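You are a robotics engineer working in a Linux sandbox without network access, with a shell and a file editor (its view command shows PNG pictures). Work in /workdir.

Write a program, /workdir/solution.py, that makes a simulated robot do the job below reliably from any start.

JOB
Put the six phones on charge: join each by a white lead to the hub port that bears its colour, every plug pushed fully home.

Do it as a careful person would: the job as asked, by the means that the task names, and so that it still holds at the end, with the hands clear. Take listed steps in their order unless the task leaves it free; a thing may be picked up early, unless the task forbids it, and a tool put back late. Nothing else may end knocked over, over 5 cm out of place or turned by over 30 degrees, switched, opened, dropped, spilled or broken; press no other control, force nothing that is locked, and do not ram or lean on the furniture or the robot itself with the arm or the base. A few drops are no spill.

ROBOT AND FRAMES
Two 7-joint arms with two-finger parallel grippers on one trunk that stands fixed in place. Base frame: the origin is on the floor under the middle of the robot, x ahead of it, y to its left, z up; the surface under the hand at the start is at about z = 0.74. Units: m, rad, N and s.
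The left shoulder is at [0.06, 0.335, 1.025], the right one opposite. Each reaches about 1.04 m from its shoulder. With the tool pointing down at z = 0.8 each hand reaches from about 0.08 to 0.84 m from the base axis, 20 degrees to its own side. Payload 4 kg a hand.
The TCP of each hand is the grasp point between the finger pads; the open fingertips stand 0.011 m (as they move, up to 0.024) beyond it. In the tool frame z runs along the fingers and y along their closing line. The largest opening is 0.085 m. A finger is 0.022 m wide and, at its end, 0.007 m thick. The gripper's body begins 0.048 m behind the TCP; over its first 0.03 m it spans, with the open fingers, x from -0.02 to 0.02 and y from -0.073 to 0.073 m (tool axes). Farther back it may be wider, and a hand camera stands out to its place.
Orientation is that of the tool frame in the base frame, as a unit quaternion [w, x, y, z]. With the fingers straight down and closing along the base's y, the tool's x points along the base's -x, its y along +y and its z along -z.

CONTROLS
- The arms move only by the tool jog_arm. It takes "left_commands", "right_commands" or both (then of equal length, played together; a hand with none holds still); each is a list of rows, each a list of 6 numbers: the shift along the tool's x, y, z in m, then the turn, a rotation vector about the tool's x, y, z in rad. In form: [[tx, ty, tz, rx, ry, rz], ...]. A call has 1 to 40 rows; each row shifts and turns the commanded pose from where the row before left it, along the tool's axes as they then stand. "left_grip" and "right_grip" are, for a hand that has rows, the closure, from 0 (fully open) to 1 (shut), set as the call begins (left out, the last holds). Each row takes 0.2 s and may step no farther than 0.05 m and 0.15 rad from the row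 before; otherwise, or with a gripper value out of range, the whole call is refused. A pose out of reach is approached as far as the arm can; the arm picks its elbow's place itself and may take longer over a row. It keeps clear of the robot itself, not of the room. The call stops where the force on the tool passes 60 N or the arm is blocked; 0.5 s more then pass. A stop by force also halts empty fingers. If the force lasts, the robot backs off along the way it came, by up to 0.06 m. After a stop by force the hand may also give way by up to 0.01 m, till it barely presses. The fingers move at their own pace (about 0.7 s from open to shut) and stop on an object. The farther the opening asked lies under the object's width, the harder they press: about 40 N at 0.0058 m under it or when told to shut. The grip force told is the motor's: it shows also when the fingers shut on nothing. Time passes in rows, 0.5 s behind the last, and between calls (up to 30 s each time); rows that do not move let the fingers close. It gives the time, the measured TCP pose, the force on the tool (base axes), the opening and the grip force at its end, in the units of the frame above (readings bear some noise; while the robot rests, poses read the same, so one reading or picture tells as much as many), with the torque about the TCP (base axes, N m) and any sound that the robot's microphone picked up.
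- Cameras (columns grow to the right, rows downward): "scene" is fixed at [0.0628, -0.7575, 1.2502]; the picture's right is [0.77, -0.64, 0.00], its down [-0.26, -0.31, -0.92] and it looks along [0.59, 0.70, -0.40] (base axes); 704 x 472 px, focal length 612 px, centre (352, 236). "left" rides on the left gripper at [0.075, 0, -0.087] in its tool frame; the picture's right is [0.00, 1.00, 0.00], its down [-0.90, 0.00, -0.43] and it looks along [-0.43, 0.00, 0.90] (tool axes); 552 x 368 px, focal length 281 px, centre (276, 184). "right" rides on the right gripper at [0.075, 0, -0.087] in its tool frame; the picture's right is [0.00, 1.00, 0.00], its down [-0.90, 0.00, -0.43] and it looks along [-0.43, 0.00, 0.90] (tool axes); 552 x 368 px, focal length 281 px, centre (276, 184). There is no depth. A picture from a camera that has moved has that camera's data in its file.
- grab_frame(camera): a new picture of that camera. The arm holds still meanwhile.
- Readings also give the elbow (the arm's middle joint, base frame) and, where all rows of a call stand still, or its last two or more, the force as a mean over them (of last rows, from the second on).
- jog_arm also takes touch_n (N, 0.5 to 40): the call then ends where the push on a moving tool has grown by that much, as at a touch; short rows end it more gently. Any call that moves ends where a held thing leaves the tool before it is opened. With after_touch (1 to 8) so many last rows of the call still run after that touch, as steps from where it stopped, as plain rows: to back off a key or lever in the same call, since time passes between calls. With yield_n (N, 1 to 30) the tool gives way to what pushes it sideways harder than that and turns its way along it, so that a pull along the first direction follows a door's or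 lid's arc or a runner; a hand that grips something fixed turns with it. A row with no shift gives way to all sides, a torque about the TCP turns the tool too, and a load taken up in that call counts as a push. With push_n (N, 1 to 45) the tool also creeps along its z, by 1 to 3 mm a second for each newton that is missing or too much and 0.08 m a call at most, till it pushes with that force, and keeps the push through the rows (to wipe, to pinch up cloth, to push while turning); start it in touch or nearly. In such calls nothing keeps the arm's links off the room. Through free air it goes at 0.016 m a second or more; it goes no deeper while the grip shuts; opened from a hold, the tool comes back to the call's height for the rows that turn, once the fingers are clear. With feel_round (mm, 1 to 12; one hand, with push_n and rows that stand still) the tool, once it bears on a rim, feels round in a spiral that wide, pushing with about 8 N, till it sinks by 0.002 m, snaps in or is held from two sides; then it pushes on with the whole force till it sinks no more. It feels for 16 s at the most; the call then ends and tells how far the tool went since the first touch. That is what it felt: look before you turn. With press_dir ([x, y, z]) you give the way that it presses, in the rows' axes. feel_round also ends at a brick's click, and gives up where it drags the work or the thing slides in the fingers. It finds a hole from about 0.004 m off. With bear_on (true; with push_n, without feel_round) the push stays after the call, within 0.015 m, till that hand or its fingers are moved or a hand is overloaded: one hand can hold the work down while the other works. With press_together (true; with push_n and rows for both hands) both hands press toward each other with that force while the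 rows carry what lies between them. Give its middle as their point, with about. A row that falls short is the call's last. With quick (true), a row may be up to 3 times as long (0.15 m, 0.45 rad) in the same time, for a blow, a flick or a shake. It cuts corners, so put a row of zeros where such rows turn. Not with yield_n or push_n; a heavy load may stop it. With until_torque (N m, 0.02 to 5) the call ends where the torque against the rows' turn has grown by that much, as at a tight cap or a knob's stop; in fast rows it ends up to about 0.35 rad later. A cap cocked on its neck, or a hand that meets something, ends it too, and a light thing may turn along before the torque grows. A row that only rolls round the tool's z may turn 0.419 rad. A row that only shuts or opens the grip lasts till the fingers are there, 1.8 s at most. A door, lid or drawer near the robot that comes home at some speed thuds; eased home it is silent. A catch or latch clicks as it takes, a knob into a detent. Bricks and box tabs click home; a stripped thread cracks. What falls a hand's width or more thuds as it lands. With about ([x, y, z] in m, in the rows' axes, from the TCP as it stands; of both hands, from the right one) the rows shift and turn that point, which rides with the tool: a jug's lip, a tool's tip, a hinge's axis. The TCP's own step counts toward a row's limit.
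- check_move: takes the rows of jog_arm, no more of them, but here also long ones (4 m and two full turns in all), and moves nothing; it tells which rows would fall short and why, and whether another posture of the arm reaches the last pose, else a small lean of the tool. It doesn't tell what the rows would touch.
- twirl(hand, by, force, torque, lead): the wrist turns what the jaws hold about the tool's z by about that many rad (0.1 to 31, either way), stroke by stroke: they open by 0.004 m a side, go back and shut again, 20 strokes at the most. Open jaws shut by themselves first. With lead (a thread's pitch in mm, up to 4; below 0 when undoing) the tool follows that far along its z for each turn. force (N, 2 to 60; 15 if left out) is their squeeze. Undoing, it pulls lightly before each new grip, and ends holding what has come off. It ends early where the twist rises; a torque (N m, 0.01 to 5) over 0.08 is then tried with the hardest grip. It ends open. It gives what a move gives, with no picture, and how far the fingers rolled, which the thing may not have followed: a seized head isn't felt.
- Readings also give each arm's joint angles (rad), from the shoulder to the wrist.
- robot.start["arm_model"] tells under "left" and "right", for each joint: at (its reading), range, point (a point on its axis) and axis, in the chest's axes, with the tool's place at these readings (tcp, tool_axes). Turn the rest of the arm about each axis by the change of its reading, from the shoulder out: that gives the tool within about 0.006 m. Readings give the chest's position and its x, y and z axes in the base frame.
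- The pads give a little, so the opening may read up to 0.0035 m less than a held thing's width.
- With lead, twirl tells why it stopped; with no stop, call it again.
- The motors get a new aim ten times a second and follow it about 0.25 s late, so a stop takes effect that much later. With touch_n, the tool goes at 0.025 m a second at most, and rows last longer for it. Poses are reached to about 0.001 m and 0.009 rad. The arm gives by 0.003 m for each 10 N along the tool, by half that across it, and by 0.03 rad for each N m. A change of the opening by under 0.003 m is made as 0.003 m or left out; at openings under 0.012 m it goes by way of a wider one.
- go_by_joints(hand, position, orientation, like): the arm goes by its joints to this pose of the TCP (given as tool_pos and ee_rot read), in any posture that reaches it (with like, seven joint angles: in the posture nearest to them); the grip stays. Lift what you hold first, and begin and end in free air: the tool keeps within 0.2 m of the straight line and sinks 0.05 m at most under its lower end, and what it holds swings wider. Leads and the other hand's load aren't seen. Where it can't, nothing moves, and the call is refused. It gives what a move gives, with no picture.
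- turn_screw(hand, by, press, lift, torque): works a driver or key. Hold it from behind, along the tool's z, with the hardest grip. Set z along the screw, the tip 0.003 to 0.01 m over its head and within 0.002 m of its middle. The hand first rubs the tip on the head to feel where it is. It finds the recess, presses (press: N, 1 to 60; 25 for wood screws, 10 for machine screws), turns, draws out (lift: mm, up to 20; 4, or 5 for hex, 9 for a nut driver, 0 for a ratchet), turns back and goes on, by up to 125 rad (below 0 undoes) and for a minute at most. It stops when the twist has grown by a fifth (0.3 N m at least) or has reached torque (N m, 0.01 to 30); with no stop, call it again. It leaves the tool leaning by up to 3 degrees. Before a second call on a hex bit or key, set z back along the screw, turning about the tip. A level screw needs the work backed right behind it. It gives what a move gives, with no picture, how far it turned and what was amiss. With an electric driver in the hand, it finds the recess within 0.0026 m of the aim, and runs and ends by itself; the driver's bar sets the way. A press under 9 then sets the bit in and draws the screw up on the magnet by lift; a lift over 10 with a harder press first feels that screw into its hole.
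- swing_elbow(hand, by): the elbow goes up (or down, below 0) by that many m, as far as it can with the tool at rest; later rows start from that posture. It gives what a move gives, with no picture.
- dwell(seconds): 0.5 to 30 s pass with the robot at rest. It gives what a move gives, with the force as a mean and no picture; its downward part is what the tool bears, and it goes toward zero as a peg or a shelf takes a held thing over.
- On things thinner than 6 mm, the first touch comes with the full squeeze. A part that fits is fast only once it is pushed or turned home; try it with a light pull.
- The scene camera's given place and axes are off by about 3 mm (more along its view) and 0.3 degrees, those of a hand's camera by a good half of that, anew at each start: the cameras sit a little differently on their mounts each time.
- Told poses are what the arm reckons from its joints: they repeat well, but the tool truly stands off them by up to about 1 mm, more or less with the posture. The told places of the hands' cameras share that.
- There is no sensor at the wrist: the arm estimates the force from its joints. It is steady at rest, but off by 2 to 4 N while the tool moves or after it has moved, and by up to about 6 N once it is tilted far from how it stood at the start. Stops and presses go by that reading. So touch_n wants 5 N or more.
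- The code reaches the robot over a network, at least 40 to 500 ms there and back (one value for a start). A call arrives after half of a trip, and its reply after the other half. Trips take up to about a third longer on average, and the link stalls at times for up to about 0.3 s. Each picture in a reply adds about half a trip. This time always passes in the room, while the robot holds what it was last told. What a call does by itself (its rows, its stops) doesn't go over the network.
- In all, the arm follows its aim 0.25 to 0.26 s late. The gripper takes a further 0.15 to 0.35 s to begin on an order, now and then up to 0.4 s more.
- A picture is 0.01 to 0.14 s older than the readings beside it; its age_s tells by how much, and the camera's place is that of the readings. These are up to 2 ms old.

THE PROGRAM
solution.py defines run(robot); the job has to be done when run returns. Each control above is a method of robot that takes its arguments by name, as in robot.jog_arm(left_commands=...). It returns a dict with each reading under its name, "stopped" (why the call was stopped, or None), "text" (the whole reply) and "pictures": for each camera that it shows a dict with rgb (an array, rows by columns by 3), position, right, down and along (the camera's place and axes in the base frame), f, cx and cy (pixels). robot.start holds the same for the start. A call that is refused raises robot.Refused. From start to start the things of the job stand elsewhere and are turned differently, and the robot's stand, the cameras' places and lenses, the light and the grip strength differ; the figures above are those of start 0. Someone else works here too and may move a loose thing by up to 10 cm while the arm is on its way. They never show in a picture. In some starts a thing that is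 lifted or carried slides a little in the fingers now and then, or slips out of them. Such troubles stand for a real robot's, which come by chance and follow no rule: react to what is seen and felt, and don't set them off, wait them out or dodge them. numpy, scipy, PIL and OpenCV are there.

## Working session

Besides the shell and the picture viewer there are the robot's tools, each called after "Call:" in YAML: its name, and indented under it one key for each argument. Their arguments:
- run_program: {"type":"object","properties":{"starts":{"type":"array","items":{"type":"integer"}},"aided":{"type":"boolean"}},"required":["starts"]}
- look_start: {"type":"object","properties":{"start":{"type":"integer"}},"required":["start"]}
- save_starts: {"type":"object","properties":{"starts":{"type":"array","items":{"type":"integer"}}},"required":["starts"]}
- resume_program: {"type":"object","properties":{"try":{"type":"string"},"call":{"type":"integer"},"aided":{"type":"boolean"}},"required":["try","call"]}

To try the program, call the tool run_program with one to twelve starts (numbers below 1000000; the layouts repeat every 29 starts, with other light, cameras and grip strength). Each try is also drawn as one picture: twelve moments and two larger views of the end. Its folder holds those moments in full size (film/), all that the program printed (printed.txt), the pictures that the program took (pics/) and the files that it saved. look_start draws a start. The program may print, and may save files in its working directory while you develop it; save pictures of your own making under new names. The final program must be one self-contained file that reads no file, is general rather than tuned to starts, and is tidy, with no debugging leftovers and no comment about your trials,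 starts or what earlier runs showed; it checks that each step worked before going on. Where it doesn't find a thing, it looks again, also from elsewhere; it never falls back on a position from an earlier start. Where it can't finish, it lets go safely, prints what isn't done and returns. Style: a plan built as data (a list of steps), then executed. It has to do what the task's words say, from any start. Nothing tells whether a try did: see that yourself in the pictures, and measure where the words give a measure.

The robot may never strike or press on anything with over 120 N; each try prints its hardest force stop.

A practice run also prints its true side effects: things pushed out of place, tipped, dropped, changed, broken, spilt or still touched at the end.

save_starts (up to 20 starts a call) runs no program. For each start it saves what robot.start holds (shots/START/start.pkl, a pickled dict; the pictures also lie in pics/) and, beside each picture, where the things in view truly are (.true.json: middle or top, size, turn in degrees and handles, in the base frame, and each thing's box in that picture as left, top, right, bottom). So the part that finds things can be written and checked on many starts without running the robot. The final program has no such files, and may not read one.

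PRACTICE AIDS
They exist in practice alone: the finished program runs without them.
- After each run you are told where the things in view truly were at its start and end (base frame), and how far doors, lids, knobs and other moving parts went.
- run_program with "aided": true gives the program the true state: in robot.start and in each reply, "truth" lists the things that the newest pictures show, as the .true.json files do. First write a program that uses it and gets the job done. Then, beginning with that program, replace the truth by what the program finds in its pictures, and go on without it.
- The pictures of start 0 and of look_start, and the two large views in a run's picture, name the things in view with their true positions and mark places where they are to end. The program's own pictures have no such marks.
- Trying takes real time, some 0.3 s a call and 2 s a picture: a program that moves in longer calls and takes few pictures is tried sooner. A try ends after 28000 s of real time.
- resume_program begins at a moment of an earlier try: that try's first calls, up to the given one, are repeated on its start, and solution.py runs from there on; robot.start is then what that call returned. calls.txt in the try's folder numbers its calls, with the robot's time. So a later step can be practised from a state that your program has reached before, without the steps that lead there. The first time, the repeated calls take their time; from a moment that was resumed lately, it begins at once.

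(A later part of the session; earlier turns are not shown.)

```bash
cd /workdir && cat src/e_plugs.py src/f_hand.py
```

```text
# ---------------------------------------------------------------- plugs in pictures

ROUNDING = 0.85 * MM                    # of a plug's edges
SLEEVE_RADII = 2.8 * MM, 2.3 * MM       # of the sleeve behind its body


@dataclass
class Sighting:
    """A plug as seen: where the middle of its body is, and where it points."""
    kind: Kind
    pos: np.ndarray
    heading: float
    score: float
    crowding: float


def whiteness(view, hidden=()):
    """For each pixel, by what share it is brighter than the ground round it; 0 on colours and on hidden blocks."""
    small = cv2.resize(view.grey, None, fx=0.25, fy=0.25, interpolation=cv2.INTER_AREA).astype(np.uint8)
    floor = 0.85 * np.median(small[:small.shape[0] * 3 // 5])
    window = 2 * int(np.clip(3.0 / (view.eye[2] - TABLE_ABOUT), 7, 25)) + 1
    ground = cv2.resize(cv2.medianBlur(np.maximum(small, np.uint8(floor)), window), view.grey.shape[::-1])
    white = (np.maximum(view.grey / (ground + 1.0) - 1, 0) * (saturation(view.rgb) < 0.25)).astype(np.float32)
    for block in hidden:
        corners = block.frame.point(list(itertools.product(*zip(block.low, block.high))))
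        if ((corners - view.eye) @ view.axes[2]).min() > 0.01:
            cv2.fillConvexPoly(white, cv2.convexHull(view.project(corners).astype(np.int32)), 0)
    return white


def match_outline(view, white, frame, kind, reach):
    """How well a plug fits near the origin of a frame whose x is the way it points and whose y is its width.

    Gives the place of the body's middle, the score, and how much white lies right beside it."""
    thick, wide, long = kind.body
    sight = (frame.pos - view.eye) @ frame.rot
    long, wide = vec(long, wide) + 0.25 * thick * np.abs(sight[:2] / sight[2])
    sheet = Sheet(frame, reach + 0.034, reach + 0.026, 0.7 * MM)
    flat = view.flatten(sheet, white)
    row, column = sheet.middle
    level = max(np.percentile(flat[row - 8:row + 9, column - 8:column + 9], 80), 0.25)
    flat = np.clip((flat / level - 0.2) / 0.5, 0, 1).astype(np.float32)

    def pair(size, x, y):
        return sheet.mean(flat, size, (x, y)) + sheet.mean(flat, size, (x, -y))

    neck = np.minimum(sheet.mean(flat, (0.008, 0.003), (-long / 2 - 0.005, 0)),
                      sheet.mean(flat, (0.008, 0.003), (-long / 2 - 0.014, 0)) + 0.2)
    flanks = pair((long, 0.003), 0, wide / 2 + 0.0018) / 2
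    shoulders = pair((0.003, wide / 2 - 0.003), -long / 2 - 0.002, wide / 4 + 0.0025) / 2
    ahead = sheet.mean(flat, (0.006, 0.006), (long / 2 + kind.tip[2] + 0.004, 0))
    rim = pair((long - 0.001, 0.002), 0, wide / 2 - 0.0013) / 2
    ends = sum(sheet.mean(flat, (0.002, wide - 0.001), (x, 0)) for x in (long / 2 - 0.0013, 0.0013 - long / 2)) / 2
    score = (0.3 * sheet.mean(flat, (long, wide)) + 0.3 * rim + 0.2 * ends + 0.2 * neck
             - 0.35 * flanks - 0.25 * shoulders - 0.15 * ahead)
    score = sheet.only_middle(score, reach)
    best = np.unravel_index(score.argmax(), sheet.shape)
    return sheet.point(*best), float(score[best]), float(pair((0.026, 0.011), 0, wide / 2 + 0.0075)[best])


def lying_plugs(view, area, half_x, half_y, hidden):
    """The plugs that lie on the table round the origin of the frame area, the clearest first."""
    white = whiteness(view, hidden)
    sheet = Sheet(area.shifted(0.005 * Z), half_x, half_y, 1.5 * MM)
    flat = view.flatten(sheet, np.clip((white - 0.08) / 0.3, 0, 1))
    bulk = sheet.mean(flat, (0.0095, 0.0095))
    bulk = np.where(bulk > 0.8, bulk + sheet.mean(flat, (0.018, 0.018)), 0) * (sheet.mean(flat, (0.05, 0.05)) < 0.6)
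    found = []
    for _ in range(40):
        if bulk.max() <= 0:
            break
        row, column = np.unravel_index(bulk.argmax(), bulk.shape)
        cv2.circle(bulk, (int(column), int(row)), 9, 0, -1)
        place = sheet.point(row, column)

        def attempt(kind, heading, reach):
            pos, score, crowding = match_outline(view, white, Pose(place, turn(Z, heading)), kind, reach)
            return Sighting(kind, pos, wrap(heading), score, crowding)

        best = max((attempt(kind, heading, 0.008) for kind in (LARGE, SMALL) for heading in range(0, 360, 15)),
                   key=lambda plug: plug.score)
        place = best.pos
        best = max((attempt(kind, best.heading + more, 0.003) for kind in (LARGE, SMALL) for more in range(-10, 11, 2)),
                   key=lambda plug: plug.score)
        if best.score > 0.68:
            found.append(best)
    found.sort(key=lambda plug: -plug.score)
    return [plug for k, plug in enumerate(found) if all(norm(plug.pos - other.pos) > 0.011 for other in found[:k])]


@functools.cache
def plug_edges(kind):
    """The edges of a plug's body and tip, cut into stretches: starts, ends, the normals of the two faces that
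    meet there, how round they are, and the widths of those faces."""
    edges = []
    for size, length, rounding in ((kind.body, -kind.body[2], ROUNDING), (kind.tip, kind.tip[2], ROUNDING / 3)):
        half = vec(*size) / 2 - rounding
        for axis, a, b in itertools.product(range(3), (1, -1), (1, -1)):
            way, one, two = np.roll(np.eye(3), -axis, 0)
            middle = length / 2 * Z + half * (a * one + b * two)
            pieces = stretches(middle - half * way, middle + half * way, int(np.ceil(size[axis] / 0.003)))
            edges += [(start, end, (a * one, b * two), rounding, (two @ size, one @ size))
                      for start, end in zip(*pieces) if length < 0 or start[2] > 0.002]
    return [np.array(part) for part in zip(*edges)]


def plug_outline(kind, eye):
    """The lines that a plug shows from a point, in its own frame: starts, ends, outward normals, and whether
    each is a border of the white part."""
    starts, ends, faces, rounding, widths = plug_edges(kind)
    middles = (starts + ends) / 2
    shown = (faces * unit(eye - middles)[:, None]).sum(2) * widths
    border, crease = shown.prod(1) < 0, (shown.min(1) > 1.5 * MM) & (middles[:, 2] < 0)
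    normals = unit(np.cross(ends - starts, eye - middles))
    normals *= np.sign((normals * faces.sum(1)).sum(1, keepdims=True))
    bulge = rounding[:, None] * np.where(border[:, None], normals, unit(faces.sum(1)))
    across = unit(np.cross(Z, eye))
    by_sleeve = (faces[..., 2].min(1) < 0) & (np.abs(middles @ across) < 0.0035)
    kept = (border | crease) & ~by_sleeve
    lines = list(zip(*(part[kept] for part in (starts + bulge, ends + bulge, normals, border & (middles[:, 2] < 0)))))
    for normal in (across, -across):
        sleeve = (radius * normal - (kind.body[2] + back) * Z for radius, back in zip(SLEEVE_RADII, (0.004, 0.01)))
        lines += [(start, end, normal, True) for start, end in zip(*stretches(*sleeve, 2))]
    return [np.array(part) for part in zip(*lines)]


def middle_of(plug, kind):
    return plug.point([0, 0, -kind.body[2] / 2])


def slide_outline(view, kind, plug, reach, count=1):
    """Slide a plug's outline over a picture by up to so many pixels; the best scores, and the poses there.

    Its two sides and the lines across it all have to show."""
    starts, ends, _, _ = plug_outline(kind, plug.local(view.eye))
    a, b = view.project(plug.point(starts)), view.project(plug.point(ends))
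    ways = (b - a) @ [1j, -1]
    lengths, ways = np.abs(ways), ways ** 2 / np.abs(ways)
    parts = np.where(np.abs(ends - starts)[:, 2] < 1e-6, 2, starts @ np.cross(Z, plug.local(view.eye)) > 0)
    corner = np.floor(np.minimum(a, b).min(0)).astype(int)
    size = np.ceil(np.maximum(a, b).max(0)).astype(int) - corner + 1
    templates = np.zeros((3, size[1], size[0], 2), np.float32)
    weights = np.column_stack([ways.real, ways.imag]) / np.bincount(parts, 4 * lengths)[parts, None]
    for share in (0.125, 0.375, 0.625, 0.875):
        columns, rows = np.round(a + share * (b - a) - corner).astype(int).T
        np.add.at(templates, (parts, rows, columns), weights)
    window = cv2.warpAffine(view.edge_ways, np.float32([[1, 0, reach - corner[0]], [0, 1, reach - corner[1]]]),
                            tuple(int(n) for n in size + 2 * reach), flags=cv2.INTER_NEAREST)
    scores = np.array([cv2.matchTemplate(window, template, cv2.TM_CCORR) for template in templates])
    scores = (scores.mean(0) + scores.min(0)) / 2
    if reach > 50:
        clutter = cv2.blur(np.linalg.norm(window, axis=2), (41, 41))
        scores -= 0.6 * clutter[size[1] // 2:, size[0] // 2:][:len(scores), :len(scores)]
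    scale = (plug.pos - view.eye) @ view.axes[2] / view.lens[0, 0]
    found = []
    for _ in range(count):
        _, score, _, best = cv2.minMaxLoc(scores)
        cv2.circle(scores, best, 10, -1, -1)
        found.append((score, plug.shifted(scale * (vec(*best) - reach) @ view.axes[:2])))
    return found


def fit_plug(views, kind, guesses, freedom, trust, reaches=(3, 2, 1.5)):
    """The pose of a plug whose outline fits all pictures, as it was in the last one, and the share that shows.

    Guesses are its poses in the pictures. Freedom tells by how many mm they may be off along the last camera's axes,
    and by how many degrees about the plug's. Trust tells how sure it is that the plug is brighter than its ground."""
    def moved(change, k):
        sway = change[6 + 3 * k:9 + 3 * k] if k < len(views) - 1 else 0
        rot = Rotation.from_rotvec(np.radians(change[3:6])).as_matrix()
        return (guesses[k] * Pose(middle - rot @ middle, rot)).shifted((change[:3] + sway) * MM @ views[-1].axes)

    def misses(change):
        gaps = [weight * ((view.project(moved(change, k).point(points)) - pixels) * normals).sum(1)
                for k, (view, (points, pixels, normals, weight)) in enumerate(zip(views, edges))]
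        return np.concatenate(gaps + [0.3 * change / spread])

    middle = vec(0, 0, -kind.body[2] / 2)
    spread = np.concatenate([freedom, np.full(3 * len(views) - 3, 0.7)])
    change = np.zeros(len(spread))
    for reach in reaches:
        edges = []
        for k, view in enumerate(views):
            pose = moved(change, k)
            starts, ends, outward, white = plug_outline(kind, pose.local(view.eye))
            pixels, normals, steep = seek_edges(view, pose.point(starts), pose.point(ends),
                                                pose.point(starts - 2 * MM * outward), reach, trust * white)
            edges.append(((starts + ends) / 2, pixels, normals, np.clip((steep - 3) / 10, 0.01, 1)))
        change = least_squares(misses, change, loss="cauchy", f_scale=reach / 4, max_nfev=12).x
    weights = np.concatenate([edge[3] for edge in edges])
    near = np.exp(-(misses(change)[:len(weights)] / weights / 0.8) ** 2)
    return moved(change, len(views) - 1), float((weights * near).mean())


def hanging_pose(kind, middle, heading, pitch, roll):
    rot = turn(Z, heading) @ turn(X, roll) @ underhand(0, pitch)
    return Pose(middle + kind.body[2] / 2 * rot[:, 2], rot)


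def upright_spots(view, near, kind):
    """Where a picture seems to show the middle of a plug that hangs about straight, with scores."""
    heading, spots = bearing(near - view.eye), []
    for share, yaw, roll in itertools.product((0.85, 1, 1.18), range(-60, 91, 30), range(-20, 21, 10)):
        guess = hanging_pose(kind, view.eye + share * (near - view.eye), heading + yaw, 0, roll)
        spots += [(score, middle_of(plug, kind)) for score, plug in slide_outline(view, kind, guess, 90, 5)]
    kept = []
    for score, place in sorted(spots, key=lambda spot: -spot[0]):
        if all(norm(view.project(place) - view.project(other)) > 6 for _, other in kept):
            kept.append((score, place))
    return kept[:25]


def bright_spots(view, near, kind):
    """Where a picture shows bright blobs of a plug's size near a place, with scores."""
    scale = (near - view.eye) @ view.axes[2] / view.lens[0, 0]
    middle = view.project(near).astype(int)
    smooth = cv2.GaussianBlur(view.grey, (0, 0), 0.35 * kind.body[1] / scale)
    xx, yy, xy = (cv2.Sobel(smooth, -1, *order) for order in ((2, 0), (0, 2), (1, 1)))
    bulge = -(xx + yy) / 2 - np.hypot((xx - yy) / 2, xy)
    peaks = np.argwhere((bulge == cv2.dilate(bulge, np.ones((11, 11)))) & (bulge > 0))
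    peaks = sorted((peak for peak in peaks if norm(peak[::-1] - middle) < 120), key=lambda peak: -bulge[tuple(peak)])
    return [(0.5 * bulge[tuple(peak)] / bulge[tuple(peaks[0])],
             near + scale * (peak[::-1] - view.project(near)) @ view.axes[:2]) for peak in peaks[:12]]


def paired_spots(views, near, kind, find_spots):
    """The likeliest places where spots of two pictures meet."""
    pairs = []
    for spots in itertools.product(*(find_spots(view, near, kind) for view in views)):
        scores, places = zip(*spots)
        place, miss = meeting_point(views, places)
        if miss < 0.004 and (np.abs(place - near) < (0.07, 0.09, 0.07)).all():
            pairs.append((sum(scores) - 30 * miss, place))
    places = []
    for _, place in sorted(pairs, key=lambda pair: -pair[0]):
        if all(norm(place - other) > 0.008 for other in places):
            places.append(place)
    return places[:3]


def best_fit(views, kind, guesses, reach, near):
    """The pose of a plug that is within so many pixels of one of these guesses, and the share of it that shows.

    The share counts for less where the plug is far from the place near."""
    matches = []
    for guess in guesses:
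        scores, plugs = zip(*(slide_outline(view, kind, guess, reach)[0] for view in views))
        place, miss = meeting_point(views, [plug.pos for plug in plugs])
        matches.append((np.mean(scores) - 30 * miss, Pose(place, guess.rot)))
    fits = [fit_plug(views, kind, [guess] * len(views), [20] * 6, 0.6)
            for _, guess in sorted(matches, key=lambda match: -match[0])[:8]]
    fits = [(plug, share - 3 * max(0, norm(plug.pos - near) - 0.05)) for plug, share in fits]
    return max(fits, key=lambda fit: fit[1], default=(None, 0))


def hanging_plug(views, near, kind):
    """The pose of a plug that hangs near a place, from two pictures; its x points back toward the last camera."""
    plug, share = None, 0
    for find_spots, tilt in ((upright_spots, 20), (bright_spots, 60)):
        if share < 0.78:
            tilts = [pair for pair in itertools.product(range(-tilt, tilt + 1, 20), range(-tilt, tilt + 1, 10))
                     if np.hypot(*pair) < 1.2 * tilt]
            guesses = [hanging_pose(kind, place, bearing(place - views[-1].eye) + yaw, *pair)
                       for place in paired_spots(views, near, kind, find_spots)
                       for yaw in range(-80, 81, 20) for pair in tilts]
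            plug, share = max((plug, share), best_fit(views, kind, guesses, 11, near), key=lambda fit: fit[1])
    hanging_plug.share = share  # DEV
    if share < 0.6:
        return None
    return plug if plug.local(views[-1].eye)[0] > 0 else plug * Pose(np.zeros(3), turn(Z, 180))


def follow_plug(view, kind, last, reach):
    """The pose of a plug that may have shifted across the picture by so many pixels, and the share of it that shows."""
    fits = [fit_plug([view], kind, [guess], (1, 1, 0.05, 0.1, 0.1, 0.1), 0.3, (2, 1.5))
            for _, guess in slide_outline(view, kind, last, reach, 2)]
    return max(fits, key=lambda fit: fit[1] - 10 * norm(fit[0].pos - last.pos))


def follow_hanging(view, kind, last):
    """The same for a plug that hangs, and so keeps its height."""
    plug, share = follow_plug(view, kind, last, 24)
    sight = middle_of(plug, kind) - view.eye
    return plug.shifted(sight * (last.pos[2] - plug.pos[2]) / sight[2]), share


def refit_hanging(views, kind, last):
    """The same from all pictures of the plug, unless the last one shows that it has moved."""
    turns = [Rotation.from_rotvec(last.rot @ np.radians(change)).as_matrix()
             for change in itertools.product((0, -14, 14), repeat=3)]
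    together = best_fit(views, kind, [last.turned(rot, middle_of(last, kind)) for rot in turns], 14, last.pos)
    alone = follow_hanging(views[-1], kind, last)
    return together if together[1] > 0.85 * alone[1] else alone
# ---------------------------------------------------------------- hands

LEAD_LENGTH = 0.47
LEAD_SPAN = 0.38        # the farthest that its two plugs are taken apart


class Rig:
    """The robot with its latest readings, its two hands and what they have to keep clear of."""

    def __init__(self, robot):
        self.robot, self.reading = robot, dict(robot.start)
        self.blocks = [TRUNK, Block(BASE, (0.28, -1, 0), (2, 1, TABLE_ABOUT + 0.21), 0.03)]
        self.left, self.right = Hand(self, "left", 1, LARGE), Hand(self, "right", -1, SMALL)
        self.left.other, self.right.other = self.right, self.left
        self.hands = self.left, self.right
        self.sounds = []

    def call(self, control, **arguments):
        try:
            reply = getattr(self.robot, control)(**arguments)
        except self.robot.Refused as refusal:
            raise NoWay(f"{control} was refused: {refusal}") from None
        self.reading.update(reply)
        if reply.get("heard"):
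            self.sounds.append(str(reply["heard"]))
            print('   heard', reply["heard"], control, self.reading['t'])  # DEV
        for hand in self.hands:
            if hand.plug and hand.opening < SMALL.body[1] - 3 * MM:
                hand.plug = None
                raise Slipped(f"the plug slipped out of the {hand.name} hand")
        return reply

    def go_together(self, goals, span=LEAD_SPAN):
        """Take both hands to their goals by turns, never farther apart than the lead between them allows."""
        queue, order = [], itertools.count()

        def offer(places, moves):
            rest = {hand: norm(places[hand][0].pos - goal.pos) + 0.05 * (places[hand][0] is not goal)
                    for hand, goal in goals.items()}
            for hand, goal in goals.items():
                stops = [places[hand][0].toward(goal, share).shifted(dodge) for share in (0.7, 0.4, 0)
                         for dodge in (0 * Z, 0.08 * Z, 0.08 * hand.side * Y)]
                for stop in [goal] + stops if rest[hand] else []:
                    to_go = norm(stop.pos - goal.pos) + 0.05 * (stop is not goal)
                    if stop is goal or norm(stop.pos - places[hand][0].pos) > 0.03:
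                        cost = to_go + rest[hand.other] + 0.06 * len(moves)
                        heapq.heappush(queue, (cost, next(order), places, moves, hand, stop))

        offer({hand: (hand.pose, hand.joints) for hand in self.hands}, [])
        for _ in range(200):
            if not queue:
                break
            _, _, places, moves, hand, stop = heapq.heappop(queue)
            other, other_joints = places[hand.other]
            try:
                legs = hand.planner(other_joints=other_joints).route(*places[hand], stop, 0.06, (other.pos, span))
            except NoWay:
                continue
            places, moves = {**places, hand: legs[-1]}, moves + [(hand, legs)]
            if all(places[hand][0] is goal for hand, goal in goals.items()):
                for hand, legs in moves:
                    hand.follow(legs)
                return
            offer(places, moves)
        raise NoWay("the hands are in each other's way")

    def wait(self, seconds):
        self.call("dwell", seconds=seconds)


class Hand:
    """One arm with its gripper and its camera. Each hand deals with one kind of plug."""

    def __init__(self, rig, name, side, kind):
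        self.rig, self.name, self.side, self.kind = rig, name, side, kind
        self.arm = Arm(rig.reading["arm_model"][name], np.array(rig.reading["chest position"]))
        self.other = None
        self.mount = CAMERA
        self.plug = None    # the pose, in the tool frame, of the plug that it holds

    def _read(self, what):
        return self.rig.reading[f"{self.name}_{what}"]

    @property
    def pose(self):
        w, x, y, z = self._read("ee_rot")
        return Pose(np.array(self._read("tool_pos")), Rotation.from_quat([x, y, z, w]).as_matrix())

    @property
    def joints(self):
        return np.array(self._read("joint angles"))

    @property
    def opening(self):
        return self._read("width")

    @property
    def force(self):
        return np.array(self._read("ft_force"))

    @property
    def tip(self):
        """Where the tip of the held plug is."""
        return (self.pose * self.plug).point(self.kind.tip[2] * Z)

    def planner(self, alone=False, opening=None, other_joints=None):
        other_joints = self.other.joints if other_joints is None else other_joints
        middles, radii = self.other.arm.balls(other_joints[None], self.other.opening)
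        return Planner(self.arm, self.opening if opening is None else opening, self.rig.blocks,
                       (middles[0] + 10 * alone * Z, radii), 1.5 if self.plug else np.inf)

    def go(self, goal, stray=0.15, tether=None, then=None):
        """Go through free air."""
        self.follow(self.planner().route(self.pose, self.joints, goal, stray, tether, then))

    def follow(self, legs):
        for pose, joints in legs:
            self._travel(pose, joints)

    def _travel(self, pose, joints):
        """Go by the joints; in two halves where the robot won't go the whole way at once."""
        x, y, z, w = Rotation.from_matrix(pose.rot).as_quat().tolist()
        try:
            reply = self.rig.call("go_by_joints", hand=self.name, position=pose.pos.tolist(),
                                  orientation=[w, x, y, z], like=joints.tolist())
        except NoWay:
            if np.abs(joints - self.joints).max() < 0.6:
                raise
            halfway = (joints + self.joints) / 2
            tcp, tool = self.arm.chain(halfway[None])[:2]
            self._travel(Pose(tcp[0], tool[0]), halfway)
            return self._travel(pose, joints)
        if norm(self.pose.pos - pose.pos) > 0.01:
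            raise Setback(f"the {self.name} arm was held up: {reply['stopped']}")

    def ranked(self, poses, alone=False):
        """These poses, those that the arm reaches best first; each has to be a little better than those before it."""
        planner = self.planner(alone)
        efforts = [planner.effort(pose) + 0.15 * k for k, pose in enumerate(poses)]
        return [poses[k] for k in np.argsort(efforts, kind="stable")]

    def go_any(self, poses, **options):
        """Go to the best of these poses to which there is a way."""
        for pose in self.ranked(poses):
            try:
                return self.go(pose, **options)
            except NoWay:
                continue
        raise NoWay(f"the {self.name} arm has no safe way to {np.round(poses[0].pos, 3)}")

    def jog(self, goal, step=0.02, **options):
        """Go a short way in a straight line, by this much in each row."""
        start = self.pose
        shift, twist = goal.pos - start.pos, start.turn_to(goal)
        count = int(np.clip(np.ceil(max(norm(shift) / step, norm(twist) / 0.1)), 1, 40))
        rows = [np.concatenate([shift @ start.toward(goal, k / count).rot, twist]) / count for k in range(count)]
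        return self.rig.call("jog_arm", **{f"{self.name}_commands": np.array(rows).tolist()}, **options)

    def nudge(self, shift, step=0.02, **options):
        return self.jog(self.pose.shifted(shift), step, **options)

    def settle(self, goal):
        """Go a short way, and make up for what the arm falls short."""
        for _ in range(5):
            self.jog(goal, step=3 * MM)
            if norm((self.pose.pos - goal.pos)[:2]) < 0.3 * MM:
                break

    def open_to(self, opening):
        closure = float(np.clip(1 - opening / FULL_OPENING, 0, 1))
        return self.nudge(np.zeros(3), **{f"{self.name}_grip": closure})

    def grip(self, plug, kind):
        """Shut the fingers on a plug at this pose, which they draw into their middle; tell whether they hold it."""
        held = self.pose.inverse() * plug
        middle, way = middle_of(held, kind) * (1, 0, 1), unit(held.rot[:, 2] * (1, 0, 1))
        self.open_to(0)
        if abs(self.opening - kind.body[1]) < 1.5 * MM:
            self.plug = Pose(middle + kind.body[2] / 2 * way, np.column_stack([np.cross(Y, way), Y, way]))
        return self.plug is not None

    def release(self, opening):
        self.plug = None
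        self.open_to(opening)

    def _shot(self):
        return self.rig.call("grab_frame", camera=self.name)["pictures"][self.name]

    def look(self):
        return View(self._shot(), self.pose.point(self.mount))

    def look_down(self, eye, lean=20):
        rots = [(back, overhand(-self.side * heading, lean + 140 * back))
                for back in (0, 0.06, 0.12) for heading in (0, 20, -20, 40, -40)]
        self.go_any([Pose(eye - back * X - rot @ self.mount, rot) for back, rot in rots])
        return self.look()

    def measure_mount(self):
        """Tell whether the camera's place could be measured; the fingers have to be fully open."""
        mount = find_mount(self._shot(), self.pose)
        if mount is not None:
            self.mount = mount
        return mount is not None
```

```bash
cd /workdir && cat src/g_job.py
```

```text
# ---------------------------------------------------------------- the job

LEAN = 35               # of the fingers from the axis of a plug that is held for plugging in
DOWNWARD = underhand(0, 0)
PAD_CORNER = vec(PAD_HALF, 0, FINGER_END)
FRONT = -0.1            # the free strip in front of the hub
HANG_HEIGHT = 0.06      # of a hanging plug while it is taken
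CARRY_HEIGHT = 0.19     # of a hanging plug while it is carried
CROSS_HEIGHT = 0.34     # of both plugs while a lead is carried over the phones
HOVER = 6 * MM
MOUTH = 1.25 * MM       # a tip that is deeper than this has entered a socket
DITHER = ((0, 0), (0, 0), (0.8, 0), (-0.8, 0), (0, 0.7), (0, -0.7), (1.6, 0), (-1.6, 0))
OVERLOOKS = ((0.2, 0.26), (0.3, 0.1), (0, 0.24))
# The room that a seated plug and the start of its cord take up over a socket.
SEATED = {LARGE: ((-0.008, -0.008, 0), (0.008, 0.008, 0.03)), SMALL: ((-0.02, -0.012, 0), (0.02, 0.04, 0.06))}


def held_at(lean):
    """A plug held for plugging in, in the tool frame: the pads' lowest corners lie just behind its front face."""
    return Pose(PAD_CORNER + 4 * MM * turn(Y, lean) @ Z, turn(Y, lean))


def lean_of(plug):
    """The angle from the fingers to the plug that they hold."""
    return float(np.degrees(np.arctan2(plug.rot[0, 2], plug.rot[2, 2])))


def pitch_of(plug):
    """By how much the tip of a hanging plug is raised toward the plug's x."""
    return float(np.degrees(np.arctan2(plug.rot[2, 0], -plug.rot[2, 2])))


def grip_for(plug):
    """The tool's pose for taking a hanging plug, clear of its cord and of the table."""
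    return plug * held_at(np.clip(LEAN, 24 + pitch_of(plug), 65 + pitch_of(plug))).inverse()


def well_held(hand):
    """Whether a hand holds its plug so that it can push it home."""
    if hand.plug is None:
        return False
    across, _, behind = hand.plug.local(PAD_CORNER)
    return abs(across) < 6 * MM and -9 * MM < behind < -1.2 * MM and -13 < lean_of(hand.plug) - LEAN < 8


def hanging_from(hand, rot, place):
    """The pose, with these tool axes, from which a hand lets the free plug of its lead hang at a place."""
    out = -rot @ hand.plug.rot[:, 2]
    bend = np.arccos(np.clip(-out[2], -1, 1))
    aside = 0.036 * np.sin(bend / 2) + 0.031 * np.sin(bend)
    drop = LEAD_LENGTH + 0.022 - 0.036 * (1 - np.cos(bend / 2)) - 0.031 * (1 - np.cos(bend))
    return Pose(place - rot @ hand.plug.pos - aside * unit(out * vec(1, 1, 0) + 1e-9) + drop * Z, rot)


class Job:
    def __init__(self, robot):
        self.rig = Rig(robot)
        self.hub = self.table = None
        self.holes = {}         # the place of each socket, by its colour and the kind of plug that it takes
        self.plugged = set()
        self.not_leads = []     # blocks that are passed over in the search for loose plugs
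        self.bare = set()       # overlooks from which no plug was seen
        self.tried = []         # places where a hand has reached for a plug
        self.setbacks = 0

    def facing(self, hand):
        """The heading in which a hand points across the table at the other one."""
        return bearing(self.hub.rot[:, 0]) - 90 * hand.side

    def before_robot(self, x, y, z):
        """A place over the table, with x counted from the hub and y from the middle of the robot."""
        return self.table.point([x, self.table.local(np.zeros(3))[1] + y, z])

    def colours(self):
        """The colours of the hub's ports from left to right."""
        return sorted(HUES, key=lambda colour: -self.hub.local(self.holes[colour, LARGE])[1])

    # ------------------------------------------------------------ looking round

    def measure_cameras(self):
        for hand in self.rig.hands:
            hand.measure_mount()

    def survey(self):
        left, right = self.rig.hands
        right.go(Pose(vec(0.42, -0.36, 1.15), right.pose.rot))
        for eye in ((0.42, 0, 1.27), (0.5, -0.08, 1.22), (0.36, 0.1, 1.22)):
            rough = find_hub(left.look_down(vec(*eye)))
            if rough is None:
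                continue
            views = []
            for x, y in ((0.03, -0.07), (0.03, 0.07), (0.06, 0), (0, 0.02)):
                views.append(left.look_down(rough.point([x, y, 0.42])))
                hub = len(views) > 1 and measure_hub(views, rough)
                sockets = find_sockets(views, hub) if hub else []
                holes = len(sockets) == len(PORT_ROW) and read_colours(views, hub, sockets)
                if holes:
                    self.hub, self.table, self.holes = hub, hub.shifted(-HUB_HEIGHT * Z), holes
                    self.map_obstacles()
                    return
        raise Setback("the hub and the six phones were not found")

    def map_obstacles(self):
        tops = np.array([self.table.local(self.holes[colour, SMALL]) for colour in HUES])
        low, high = tops.min(0), tops.max(0)
        phones = [Block(self.table, (x - 0.007, y - 0.04, 0), (x + 0.007, y + 0.04, z), 0.03) for x, y, z in tops]
        hub = Block(self.table, (-0.04, -0.137, 0), (0.023, 0.137, HUB_HEIGHT), 0.03)
        rack = Block(self.table, (low[0] - 0.025, low[1] - 0.05, 0), (high[0] + 0.035, high[1] + 0.05, 0.07), 0.03)
        seated = [Block(Pose(self.holes[key], self.hub.rot), *SEATED[key[1]], 0.02) for key in self.plugged]
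        self.not_leads = [hub, *phones, *seated, Block(self.table, (-0.02, -0.153, 0), (0.005, 0.153, 0.006), 0)]
        self.rig.blocks = [TRUNK, hub, rack, *phones, *seated, Block(self.table, (-1, -1, -0.2), (1, 1, 0), 0.02),
                           Block(self.table, (0.45, -1, 0), (1, 1, 2), 0.03)]

    def park(self, hand):
        hand.go_any([Pose(self.before_robot(x, y * hand.side, z), underhand(self.facing(hand), LEAN))
                     for y, z in ((0.3, 0.36), (0.38, 0.38), (0.45, 0.42)) for x in (0, 0.1)])

    # ------------------------------------------------------------ picking a lead up

    def pinch_pose(self, place, heading, tilt):
        """The tool's pose for taking a lying plug by its narrow sides, fingertips on the table."""
        rot = overhand(heading, tilt)
        corner = vec(*place[:2], self.table.pos[2]) - (0.011 - tilt * 0.0002) * along(heading)
        return Pose(corner - rot @ vec(-PAD_HALF, 0, FINGER_END), rot)

    def best_tilt(self, hand, plug):
        """How awkward a lying plug is to take, and with what tilt of the fingers it is least so."""
        planner = hand.planner(alone=True, opening=0.03)
        pinches = {tilt: self.pinch_pose(plug.pos, plug.heading, tilt).shifted(2 * MM * Z) for tilt in (0, 15, 30)}
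        return min((planner.effort(pinch, pinch.backed(0.08)) + tilt / 100, tilt) for tilt, pinch in pinches.items())

    def tries_at(self, plug):
        return sum(norm(plug.pos - place) < 0.015 for place in self.tried)

    def drawbacks(self, hand, plug):
        """What speaks against taking this plug next. Outer leads go first, lest they be swept off the table."""
        outward = hand.side * self.table.local(plug.pos)[1]
        return (0.3 * self.best_tilt(hand, plug)[0] + 3 * plug.crowding + 4 * max(0, 0.4 - outward) + 3 * (outward < 0)
                + 4.5 * (plug.score < 0.8) + 2.5 * (plug.kind is not hand.kind) + 2 * self.tries_at(plug))

    def overlook(self, hand, x, y):
        """Look down on a part of the table on a hand's side; give the plugs there, each with its drawbacks."""
        self.park(hand.other)
        hand.open_to(FULL_OPENING)
        try:
            view = hand.look_down(self.table.point([x, y * hand.side, 0.41]), 12)
        except NoWay:
            return []
        area = self.table.shifted(self.hub.rot @ vec(x - 0.04, (y - 0.03) * hand.side, 0))
        plugs = lying_plugs(view, area, 0.22, 0.27, self.not_leads)
        print('  plugs', hand.name, (x, y), *[f'{p.kind.name[0]}{self.table.local(p.pos)[:2].round(3)} {p.heading:.0f} {p.score:.2f} {p.crowding:.2f} c{self.drawbacks(hand, p):.2f};' for p in plugs])  # DEV
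        return [(self.drawbacks(hand, plug), hand, plug) for plug in plugs]

    def choose_plug(self):
        """Look for a plug on the table, on the left side first; give the hand that is to take it, and the plug."""
        best, bare = (np.inf, None, None), set(self.bare)
        for again, hand in itertools.product((False, True), self.rig.hands):
            for spot in OVERLOOKS:
                if ((hand, spot) in bare) == again and best[0] > 2.3:
                    choices = self.overlook(hand, *spot)
                    best = min([best] + choices, key=lambda choice: choice[0])
                    if all(choice[0] > 4.5 for choice in choices):
                        self.bare.add((hand, spot))
            if best[0] <= 4.5:
                break
        if best[1] is None:
            raise Setback("no loose lead was found")
        return best[1:]

    def pick_up(self):
        """Take a lead by the plug that belongs to the hand on its side.

        Where only its other plug can be taken, the lead is laid out by that one first."""
        hand, plug = self.choose_plug()
        tried_before = self.tries_at(plug)
        self.tried.append(plug.pos)
        self.park(hand.other)
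        _, tilt = self.best_tilt(hand, plug)
        gape = plug.kind.body[1] + 0.012
        hand.open_to(gape)
        pinch = self.pinch_pose(plug.pos, plug.heading, tilt)
        hand.go(pinch.backed(0.08), then=pinch)
        near = Pose(vec(*plug.pos[:2], self.table.pos[2]), np.eye(3))
        seen = [other for other in lying_plugs(hand.look(), near, 0.03, 0.03, self.not_leads)
                if other.kind is plug.kind and abs(wrap(other.heading - plug.heading)) < 25]
        if not seen:
            raise Setback("the plug is not where it was")
        plug = min(seen, key=lambda other: norm(other.pos - plug.pos))
        pinch = self.pinch_pose(plug.pos, plug.heading, tilt)
        hand.jog(pinch.backed(0.03))
        hand.jog(pinch.shifted(9 * MM * Z))
        hand.nudge(-0.016 * Z, step=1.5 * MM, touch_n=7)
        standoff = hand.pose.pos[2] - pinch.pos[2]
        print('   pinch', hand.name, plug.kind.name, tilt, round(standoff * 1e3, 1))  # DEV
        hand.nudge(1.5 * MM * Z)
        lying = Pose(plug.pos + plug.kind.body[2] / 2 * along(plug.heading), underhand(plug.heading, 90))
        if standoff < (4.5 if tried_before else 2.8) * MM and not hand.grip(lying, plug.kind):
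            print('   width', hand.opening)  # DEV
            hand.release(gape)
        hand.jog(hand.pose.backed(0.08))
        if not hand.plug:
            raise Setback("the fingers could not get round the plug")
        self.tried = [place for place in self.tried if norm(place - plug.pos) > 0.1]
        if plug.kind is not hand.kind:
            self.lay_out(hand)

    def lift_lead(self, hand):
        """Raise a held plug till the lead hangs free, midway between the phones and the table's side."""
        x, y, z = self.table.local(hand.pose.pos)
        if x > FRONT / 2 or abs(y) > 0.2:
            x, y = np.clip(x, 0.03, 0.15), np.sign(y) * np.clip(abs(y), 0.24, 0.3)
        if z < 0.15 and lean_of(hand.plug) > 50:
            hand.go_any([Pose(self.table.point([x, y, 0.16]), overhand(-hand.side * heading, lean))
                         for lean in (20, 5) for heading in (20, 0, 45)], stray=0.08)
        rots = [underhand(self.facing(hand), 5)] if lean_of(hand.plug) < 50 else []
        rots += [overhand(-hand.side * heading, lean) for lean in (70, 85, 50) for heading in (45, 20, 0)]
        hand.go_any([hanging_from(hand, rot, self.table.point([x - back, y, CARRY_HEIGHT]))
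                     for back in (0, 0.08, -0.08) for rot in rots], stray=0.06)

    def lay_out(self, hand):
        """Lay the lead that one hand holds down beside the phones, straight, and let go of it."""
        self.lift_lead(hand)
        heading, y = bearing(self.hub.rot[:, 0]), 0.3 * hand.side
        hand.go_any([hanging_from(hand, overhand(heading, lean), self.table.point([x, y, 0.02]))
                     for x in (-0.04, 0.02) for lean in (70, 50, 85)], stray=0.06)
        hand.go_any([Pose(self.table.point([0.14, y, 0.27]), overhand(heading, lean)) for lean in (45, 25)], stray=0.06)
        hand.go_any([self.pinch_pose(self.table.point([x, y, 0]), heading, tilt).shifted(0.02 * Z)
                     for x in (0.27, 0.2) for tilt in (15, 30)], stray=0.06)
        self.let_hang(hand)
        self.bare.clear()

    # ------------------------------------------------------------ taking a hanging plug

    def grip_at(self, taker, place):
        return grip_for(Pose(place, underhand(self.facing(taker), 0)))

    def lookout(self, taker, place, aside):
        """A pose from which the camera sees a hanging plug against the table."""
        heading = self.facing(taker) + aside * taker.side
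        rot = underhand(heading, 25)
        return Pose(place + 0.17 * (Z - along(heading)) - rot @ CAMERA, rot)

    def station_for(self, taker):
        """A free place in front of the hub where this hand can take a hanging plug; another after each setback."""
        planner = taker.planner(alone=True, opening=0.04)

        def effort(place):
            grip = self.grip_at(taker, place)
            aside = min(planner.effort(self.lookout(taker, place, angle)) + (angle < 0) for angle in (35, -35))
            return planner.effort(grip, self.lookout(taker, place, 0)) + aside + 3 * abs(place[1])

        places = sorted((self.before_robot(FRONT, y, HANG_HEIGHT) for y in np.arange(-0.16, 0.17, 0.04)), key=effort)
        return places[self.setbacks % 3]

    def holding_pose(self, holder, place):
        rot = underhand(self.facing(holder), 5) if lean_of(holder.plug) < 50 else overhand(self.facing(holder), 70)
        return hanging_from(holder, rot, place)

    def hand_over(self):
        """Let the lead hang from the hand that holds it, and take its free plug with the other."""
        holder = next(hand for hand in self.rig.hands if hand.plug)
        station = self.station_for(holder.other)
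        hold = self.holding_pose(holder, station)
        self.park(holder.other)
        if norm(holder.pose.pos - hold.pos) > 0.13:
            self.lift_lead(holder)
            if self.table.local(holder.pose.pos)[0] > 0:
                y = self.table.local(holder.pose.pos)[1]
                corners = [self.table.point([x, np.sign(y) * 0.22, CARRY_HEIGHT]) for x in (FRONT, -0.05, 0)]
                holder.go_any([hanging_from(holder, rot, corner) for corner in corners
                               for rot in (hold.rot, holder.pose.rot)], stray=0.06)
            holder.go(hold.shifted((CARRY_HEIGHT - HANG_HEIGHT) * Z), stray=0.06)
        holder.go(hold, stray=0.03)
        self.take(holder.other, station)

    def grip_anew(self):
        """Let the plug that is not well held hang from the other hand, and take it again."""
        first = min(self.rig.hands, key=lambda hand: (well_held(hand), hand.pose.pos[2]))
        second, station = first.other, self.station_for(first)
        rolled = first.pose.pos[2] > second.pose.pos[2] + 0.3 and lean_of(first.plug) > 50
        if max(self.table.local(hand.pose.pos)[0] for hand in self.rig.hands) > 0.02:
            self.rig.go_together({hand: self.raised(hand.pose) for hand in self.rig.hands})
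            self.rig.go_together({hand: self.raised(self.grip_at(hand, station + 0.14 * hand.side * Y))
                                  for hand in self.rig.hands})
        elif rolled:
            rot = underhand(self.facing(first), np.clip(lean_of(first.plug) - 55, 5, LEAN))
            first.go(Pose(second.pose.pos + vec(0, 0.22 * first.side, 0.2), rot), stray=0.08,
                     tether=(second.pose.pos, 0.42))
        rot = underhand(self.facing(first), LEAN)
        self.rig.go_together({second: self.holding_pose(second, station),
                              first: Pose(station + 0.03 * Z - rot @ first.plug.pos, rot)}, span=0.41)
        self.let_hang(first)
        if rolled:
            self.turn_lead(second, station, station, 40 * first.side)
        self.take(first, station)

    def let_hang(self, hand):
        hand.release(0.05)
        hand.jog(hand.pose.backed(0.06).shifted(0.03 * Z))

    def turn_lead(self, holder, place, station, degrees):
        """Turn the plug that hangs at a place, as far as the arm can, and bring it to the station."""
        holder.go_any([holder.pose.turned(turn(Z, share * degrees), place).shifted(station - place)
                       for share in (1, 0.7, 0.4)], stray=0.04)

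    def sight_hanging(self, taker, station):
        planner = taker.planner()
        aside = min((35, -35), key=lambda angle: planner.effort(self.lookout(taker, station, angle)) + (angle < 0))
        views = []
        for angle in (aside, 0):
            taker.go(self.lookout(taker, station, angle), stray=0.05, then=self.grip_at(taker, station))
            self.rig.wait(1 if views else 4)
            views.append(taker.look())
        plug = hanging_plug(views, station, taker.kind)
        if plug is None:
            raise Setback("the hanging plug was not seen")
        return plug, views

    def present(self, taker, station):
        """Have the other hand turn and shift the lead till its plug hangs handily; give it, and pictures of it."""
        for _ in range(4):
            plug, views = self.sight_hanging(taker, station)
            yaw = wrap(bearing(plug.rot[:, 1]) - 90 - self.facing(taker))
            if abs(yaw) < 35 and (np.abs(plug.pos - station) < (0.04, 0.06, 0.03)).all():
                return plug, views
            print('   presenting anew', round(yaw), (plug.pos - station).round(3))  # DEV
            self.turn_lead(taker.other, plug.pos, station, np.clip(yaw, -10, 10) - yaw)
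        raise Setback("the plug does not hang straight")

    def catch(self, taker, station):
        taker.open_to(0.04)
        plug, views = self.present(taker, station)
        taker.go(grip_for(plug).backed(0.04), stray=0.03, then=grip_for(plug))
        plug, share = refit_hanging(views + [taker.look()], taker.kind, plug)
        self.report('near', plug, taker.kind, share)  # DEV
        if share > 0.4:
            taker.jog(grip_for(plug), step=0.01)
            plug, share = follow_hanging(taker.look(), taker.kind, plug)
            self.report('near', plug, taker.kind, share)  # DEV
        if share > 0.35 and norm(grip_for(plug).pos - taker.pose.pos) > 2 * MM:
            taker.jog(grip_for(plug), step=5 * MM)
        if share <= 0.35 or not taker.grip(plug, taker.kind):
            print('   width', taker.opening)  # DEV
            self.let_hang(taker)
            raise Setback("the fingers missed the hanging plug")
        self.check_grip(taker)

    def straighten(self, hand):
        """Bend the cord behind a plug that has just been caught against its kink, and pull it taut."""
        plug, hold = hand.pose * hand.plug, hand.other.pose
        lean = np.clip(lean_of(hand.plug) + np.clip(pitch_of(plug), -30, 30), 20, 72)
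        rot = underhand(bearing(plug.rot[:, 1]) - 90, lean)
        hand.go(Pose(plug.pos + 0.035 * Z - rot @ hand.plug.pos, rot), stray=0.03)
        felt = hand.other.nudge(0.13 * Z, step=4 * MM, touch_n=6)
        print('   straighten', round(pitch_of(plug)), round(lean), (hand.other.pose.pos - hold.pos).round(3), bool(felt['stopped']))  # DEV
        hand.other.jog(hold.shifted(0.015 * Z))

    def take(self, taker, station):
        """Take the plug that hangs at the station, tip first."""
        for _ in range(4):
            self.catch(taker, station)
            if well_held(taker):
                return
            if not -40 < pitch_of(taker.pose * taker.plug) < 17:
                self.straighten(taker)
            self.let_hang(taker)
        raise Setback("the plug could not be taken tip first")

    def check_grip(self, hand):
        """Measure how a hand holds its plug; give the picture."""
        view = hand.look()
        plug, share = follow_plug(view, hand.kind, hand.pose * hand.plug, 16)
        self.report('held', plug, hand.kind, share, hand)  # DEV
        hand.plug = hand.pose.inverse() * plug
        return view

    # ------------------------------------------------------------ plugging in

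    def tool_for(self, hand, hole):
        """The tool's pose with the held plug's tip just at the mouth of a hole."""
        return Pose(hole + hand.kind.tip[2] * Z, self.hub.rot @ DOWNWARD) * hand.plug.inverse()

    def feel_rim(self, hand, hole):
        """Touch the top beside a socket with the held plug; give the tool's pose there."""
        beside = self.hub.rot @ vec(0, -0.021 if hand.kind is LARGE else -0.017, 0)
        hand.jog(self.tool_for(hand, hole).shifted(beside + 7 * MM * Z), step=0.01)
        felt = hand.nudge(-0.016 * Z, step=MM, touch_n=6)["stopped"]
        touching = hand.pose
        print('   touch', ((hand.tip - hole - beside) * 1e3).round(1), hand.force, bool(felt))  # DEV
        hand.nudge((HOVER + 2 * MM) * Z, step=3 * MM)
        if not felt:
            raise Setback("the top beside the socket was not felt")
        return touching

    def aim(self, hand, hole, touching):
        """Look at a socket and at the tip from just above; give the socket's place as the tip has to meet it."""
        def on_rim(place):
            sight = place - self.tool_for(hand, place).shifted(HOVER * Z).point(hand.mount)
            return place + sight * ((touching * hand.plug).point(hand.kind.tip[2] * Z)[2] - place[2]) / sight[2]

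        over = self.tool_for(hand, on_rim(hole))
        hand.jog(over.shifted(HOVER * Z), step=0.01)
        view = self.check_grip(hand)
        seen = spot_hole(view, Pose(on_rim(hole), self.hub.rot), hand.kind, 0.005)
        print('   aim', None if seen is None else ((seen - on_rim(hole)) * 1e3).round(1), round(spot_hole.c, 2))  # DEV
        return on_rim(hole) if seen is None else seen

    def press(self, hand, hole):
        """Push the held plug down and ease off again; tell whether it snapped home, and how deep it went."""
        rest, heard, pushed, snapped = hand.force, len(self.rig.sounds), 0, False
        depth, force = hole[2] - hand.tip[2], 0
        first_depth = depth
        while force < (12 if depth < MOUTH else 52) and pushed < 0.09 and not (snapped and force > 15):
            aside = 0.6 * (hole - hand.tip) if depth < MOUTH else 0.15 * MM * (hand.force - rest)
            down = 3 * MM if depth < MOUTH else 4 * MM
            hand.nudge(vec(*aside[:2], -down), step=2 * MM)
            pushed += down
            depth, force = hole[2] - hand.tip[2], hand.force[2] - rest[2]
            snapped = any("snap" in sound for sound in self.rig.sounds[heard:])
            print('    push', ((hand.tip - hole) * 1e3).round(1), (hand.force - rest).round())  # DEV
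        hand.nudge(max(pushed + first_depth - depth - 1.5 * MM, 0) * Z, step=4 * MM)
        return snapped, depth

    def push_home(self, hand, hole):
        """Push the held plug into a hole; tell whether it went home. A tip that meets the rim is lifted off.

        Where the plug stops short deep in the hole, the fingers take it farther back and push again."""
        hand.settle(self.tool_for(hand, hole).shifted(1.5 * MM * Z))
        snapped, depth = self.press(hand, hole)
        if not snapped and depth > hand.kind.tip[2] - 3.5 * MM:
            print('   STUCK')  # DEV
            plug = hand.pose * hand.plug
            hand.release(hand.kind.body[1] + 0.006)
            hand.nudge(3.5 * MM * Z, step=2 * MM)
            if not hand.grip(plug, hand.kind):
                raise Slipped("the plug got away at the socket")
            snapped, depth = self.press(hand, hole)
            snapped = snapped or abs(depth - hand.kind.tip[2]) < MM
        if not snapped:
            hand.nudge((depth + HOVER + 2 * MM) * Z, step=2 * MM)
        return snapped

    def plug_in(self, hand, colour, tether):
        hole, views = self.holes[colour, hand.kind], []
        for shift in (vec(0.02, 0, 0.085), vec(0, 0, 0.025)):
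            mouth = self.tool_for(hand, hole)
            hand.go(mouth.shifted(self.hub.rot @ shift), stray=0.04, tether=tether, then=mouth)
            views.append(self.check_grip(hand))
        seen = locate_hole(views, Pose(hole, self.hub.rot), hand.kind, 0.008)
        print('   hole', None if seen is None else ((seen - hole) * 1e3).round(1))  # DEV
        hole, felt_with = hole if seen is None else seen, None
        for dither in DITHER:
            for _ in range(3):
                if felt_with is None or norm(hand.plug.pos - felt_with.pos) > MM:
                    felt_with, touching = hand.plug, self.feel_rim(hand, hole)
                    hole = self.aim(hand, hole, touching)
            if self.push_home(hand, hole + self.hub.rot @ vec(*dither, 0) * MM):
                break
            hole = self.aim(hand, hole, touching)
        else:
            raise Setback("the plug did not go in")
        hand.release(hand.kind.body[1] + 0.012)
        hand.jog(hand.pose.backed(0.07))
        hand.look()  # DEV
        self.plugged.add((colour, hand.kind))
        self.map_obstacles()

    def raised(self, pose):
        return Pose(vec(*pose.pos[:2], self.table.pos[2] + CROSS_HEIGHT), pose.rot)

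    def cross_over(self, goals):
        """Lift the lead in both hands, carry it over the things on the table, and lower it to these poses."""
        low = min(self.rig.hands, key=lambda hand: hand.pose.pos[2])
        if self.hub.local(low.pose.pos)[0] < FRONT / 2:
            self.rig.go_together({hand: self.raised(self.grip_at(hand, low.pose.pos + 0.14 * hand.side * Y))
                                  for hand in self.rig.hands})
        self.rig.go_together({hand: self.raised(goal) for hand, goal in goals.items()})
        self.rig.go_together(goals)

    def plug_phone(self, colour):
        left, right = self.rig.hands
        socket = self.holes[colour, SMALL]
        beside = self.hub.local(socket)[1] + 0.24
        wait = left.ranked([Pose(self.hub.point([x, beside, 0.24]), self.hub.rot @ underhand(heading, LEAN))
                            for x in (0.04, 0.1) for heading in (-60, -90)], alone=True)[0]
        self.cross_over({left: wait, right: self.tool_for(right, socket).shifted(vec(0.02, 0, 0.085))})
        self.plug_in(right, colour, (left.pose.pos, LEAD_SPAN))

    def plug_hub(self, colour):
        left, right = self.rig.hands
        self.park(right)
        port, tether = self.holes[colour, LARGE], (self.holes[colour, SMALL], 0.36)
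        left.go_any([Pose(port + self.hub.rot @ vec(-0.01, 0, z), self.hub.rot @ underhand(heading, lean))
                     for z in (0.22, 0.18) for heading in (0, -30, -60) for lean in (LEAN, 15)],
                    stray=0.05, tether=tether, then=self.tool_for(left, port))
        self.plug_in(left, colour, tether)
        left.go_any([left.pose.shifted(vec(0, y, z)) for y in (0, 0.06) for z in (0.16, 0.1)], stray=0.04)
```

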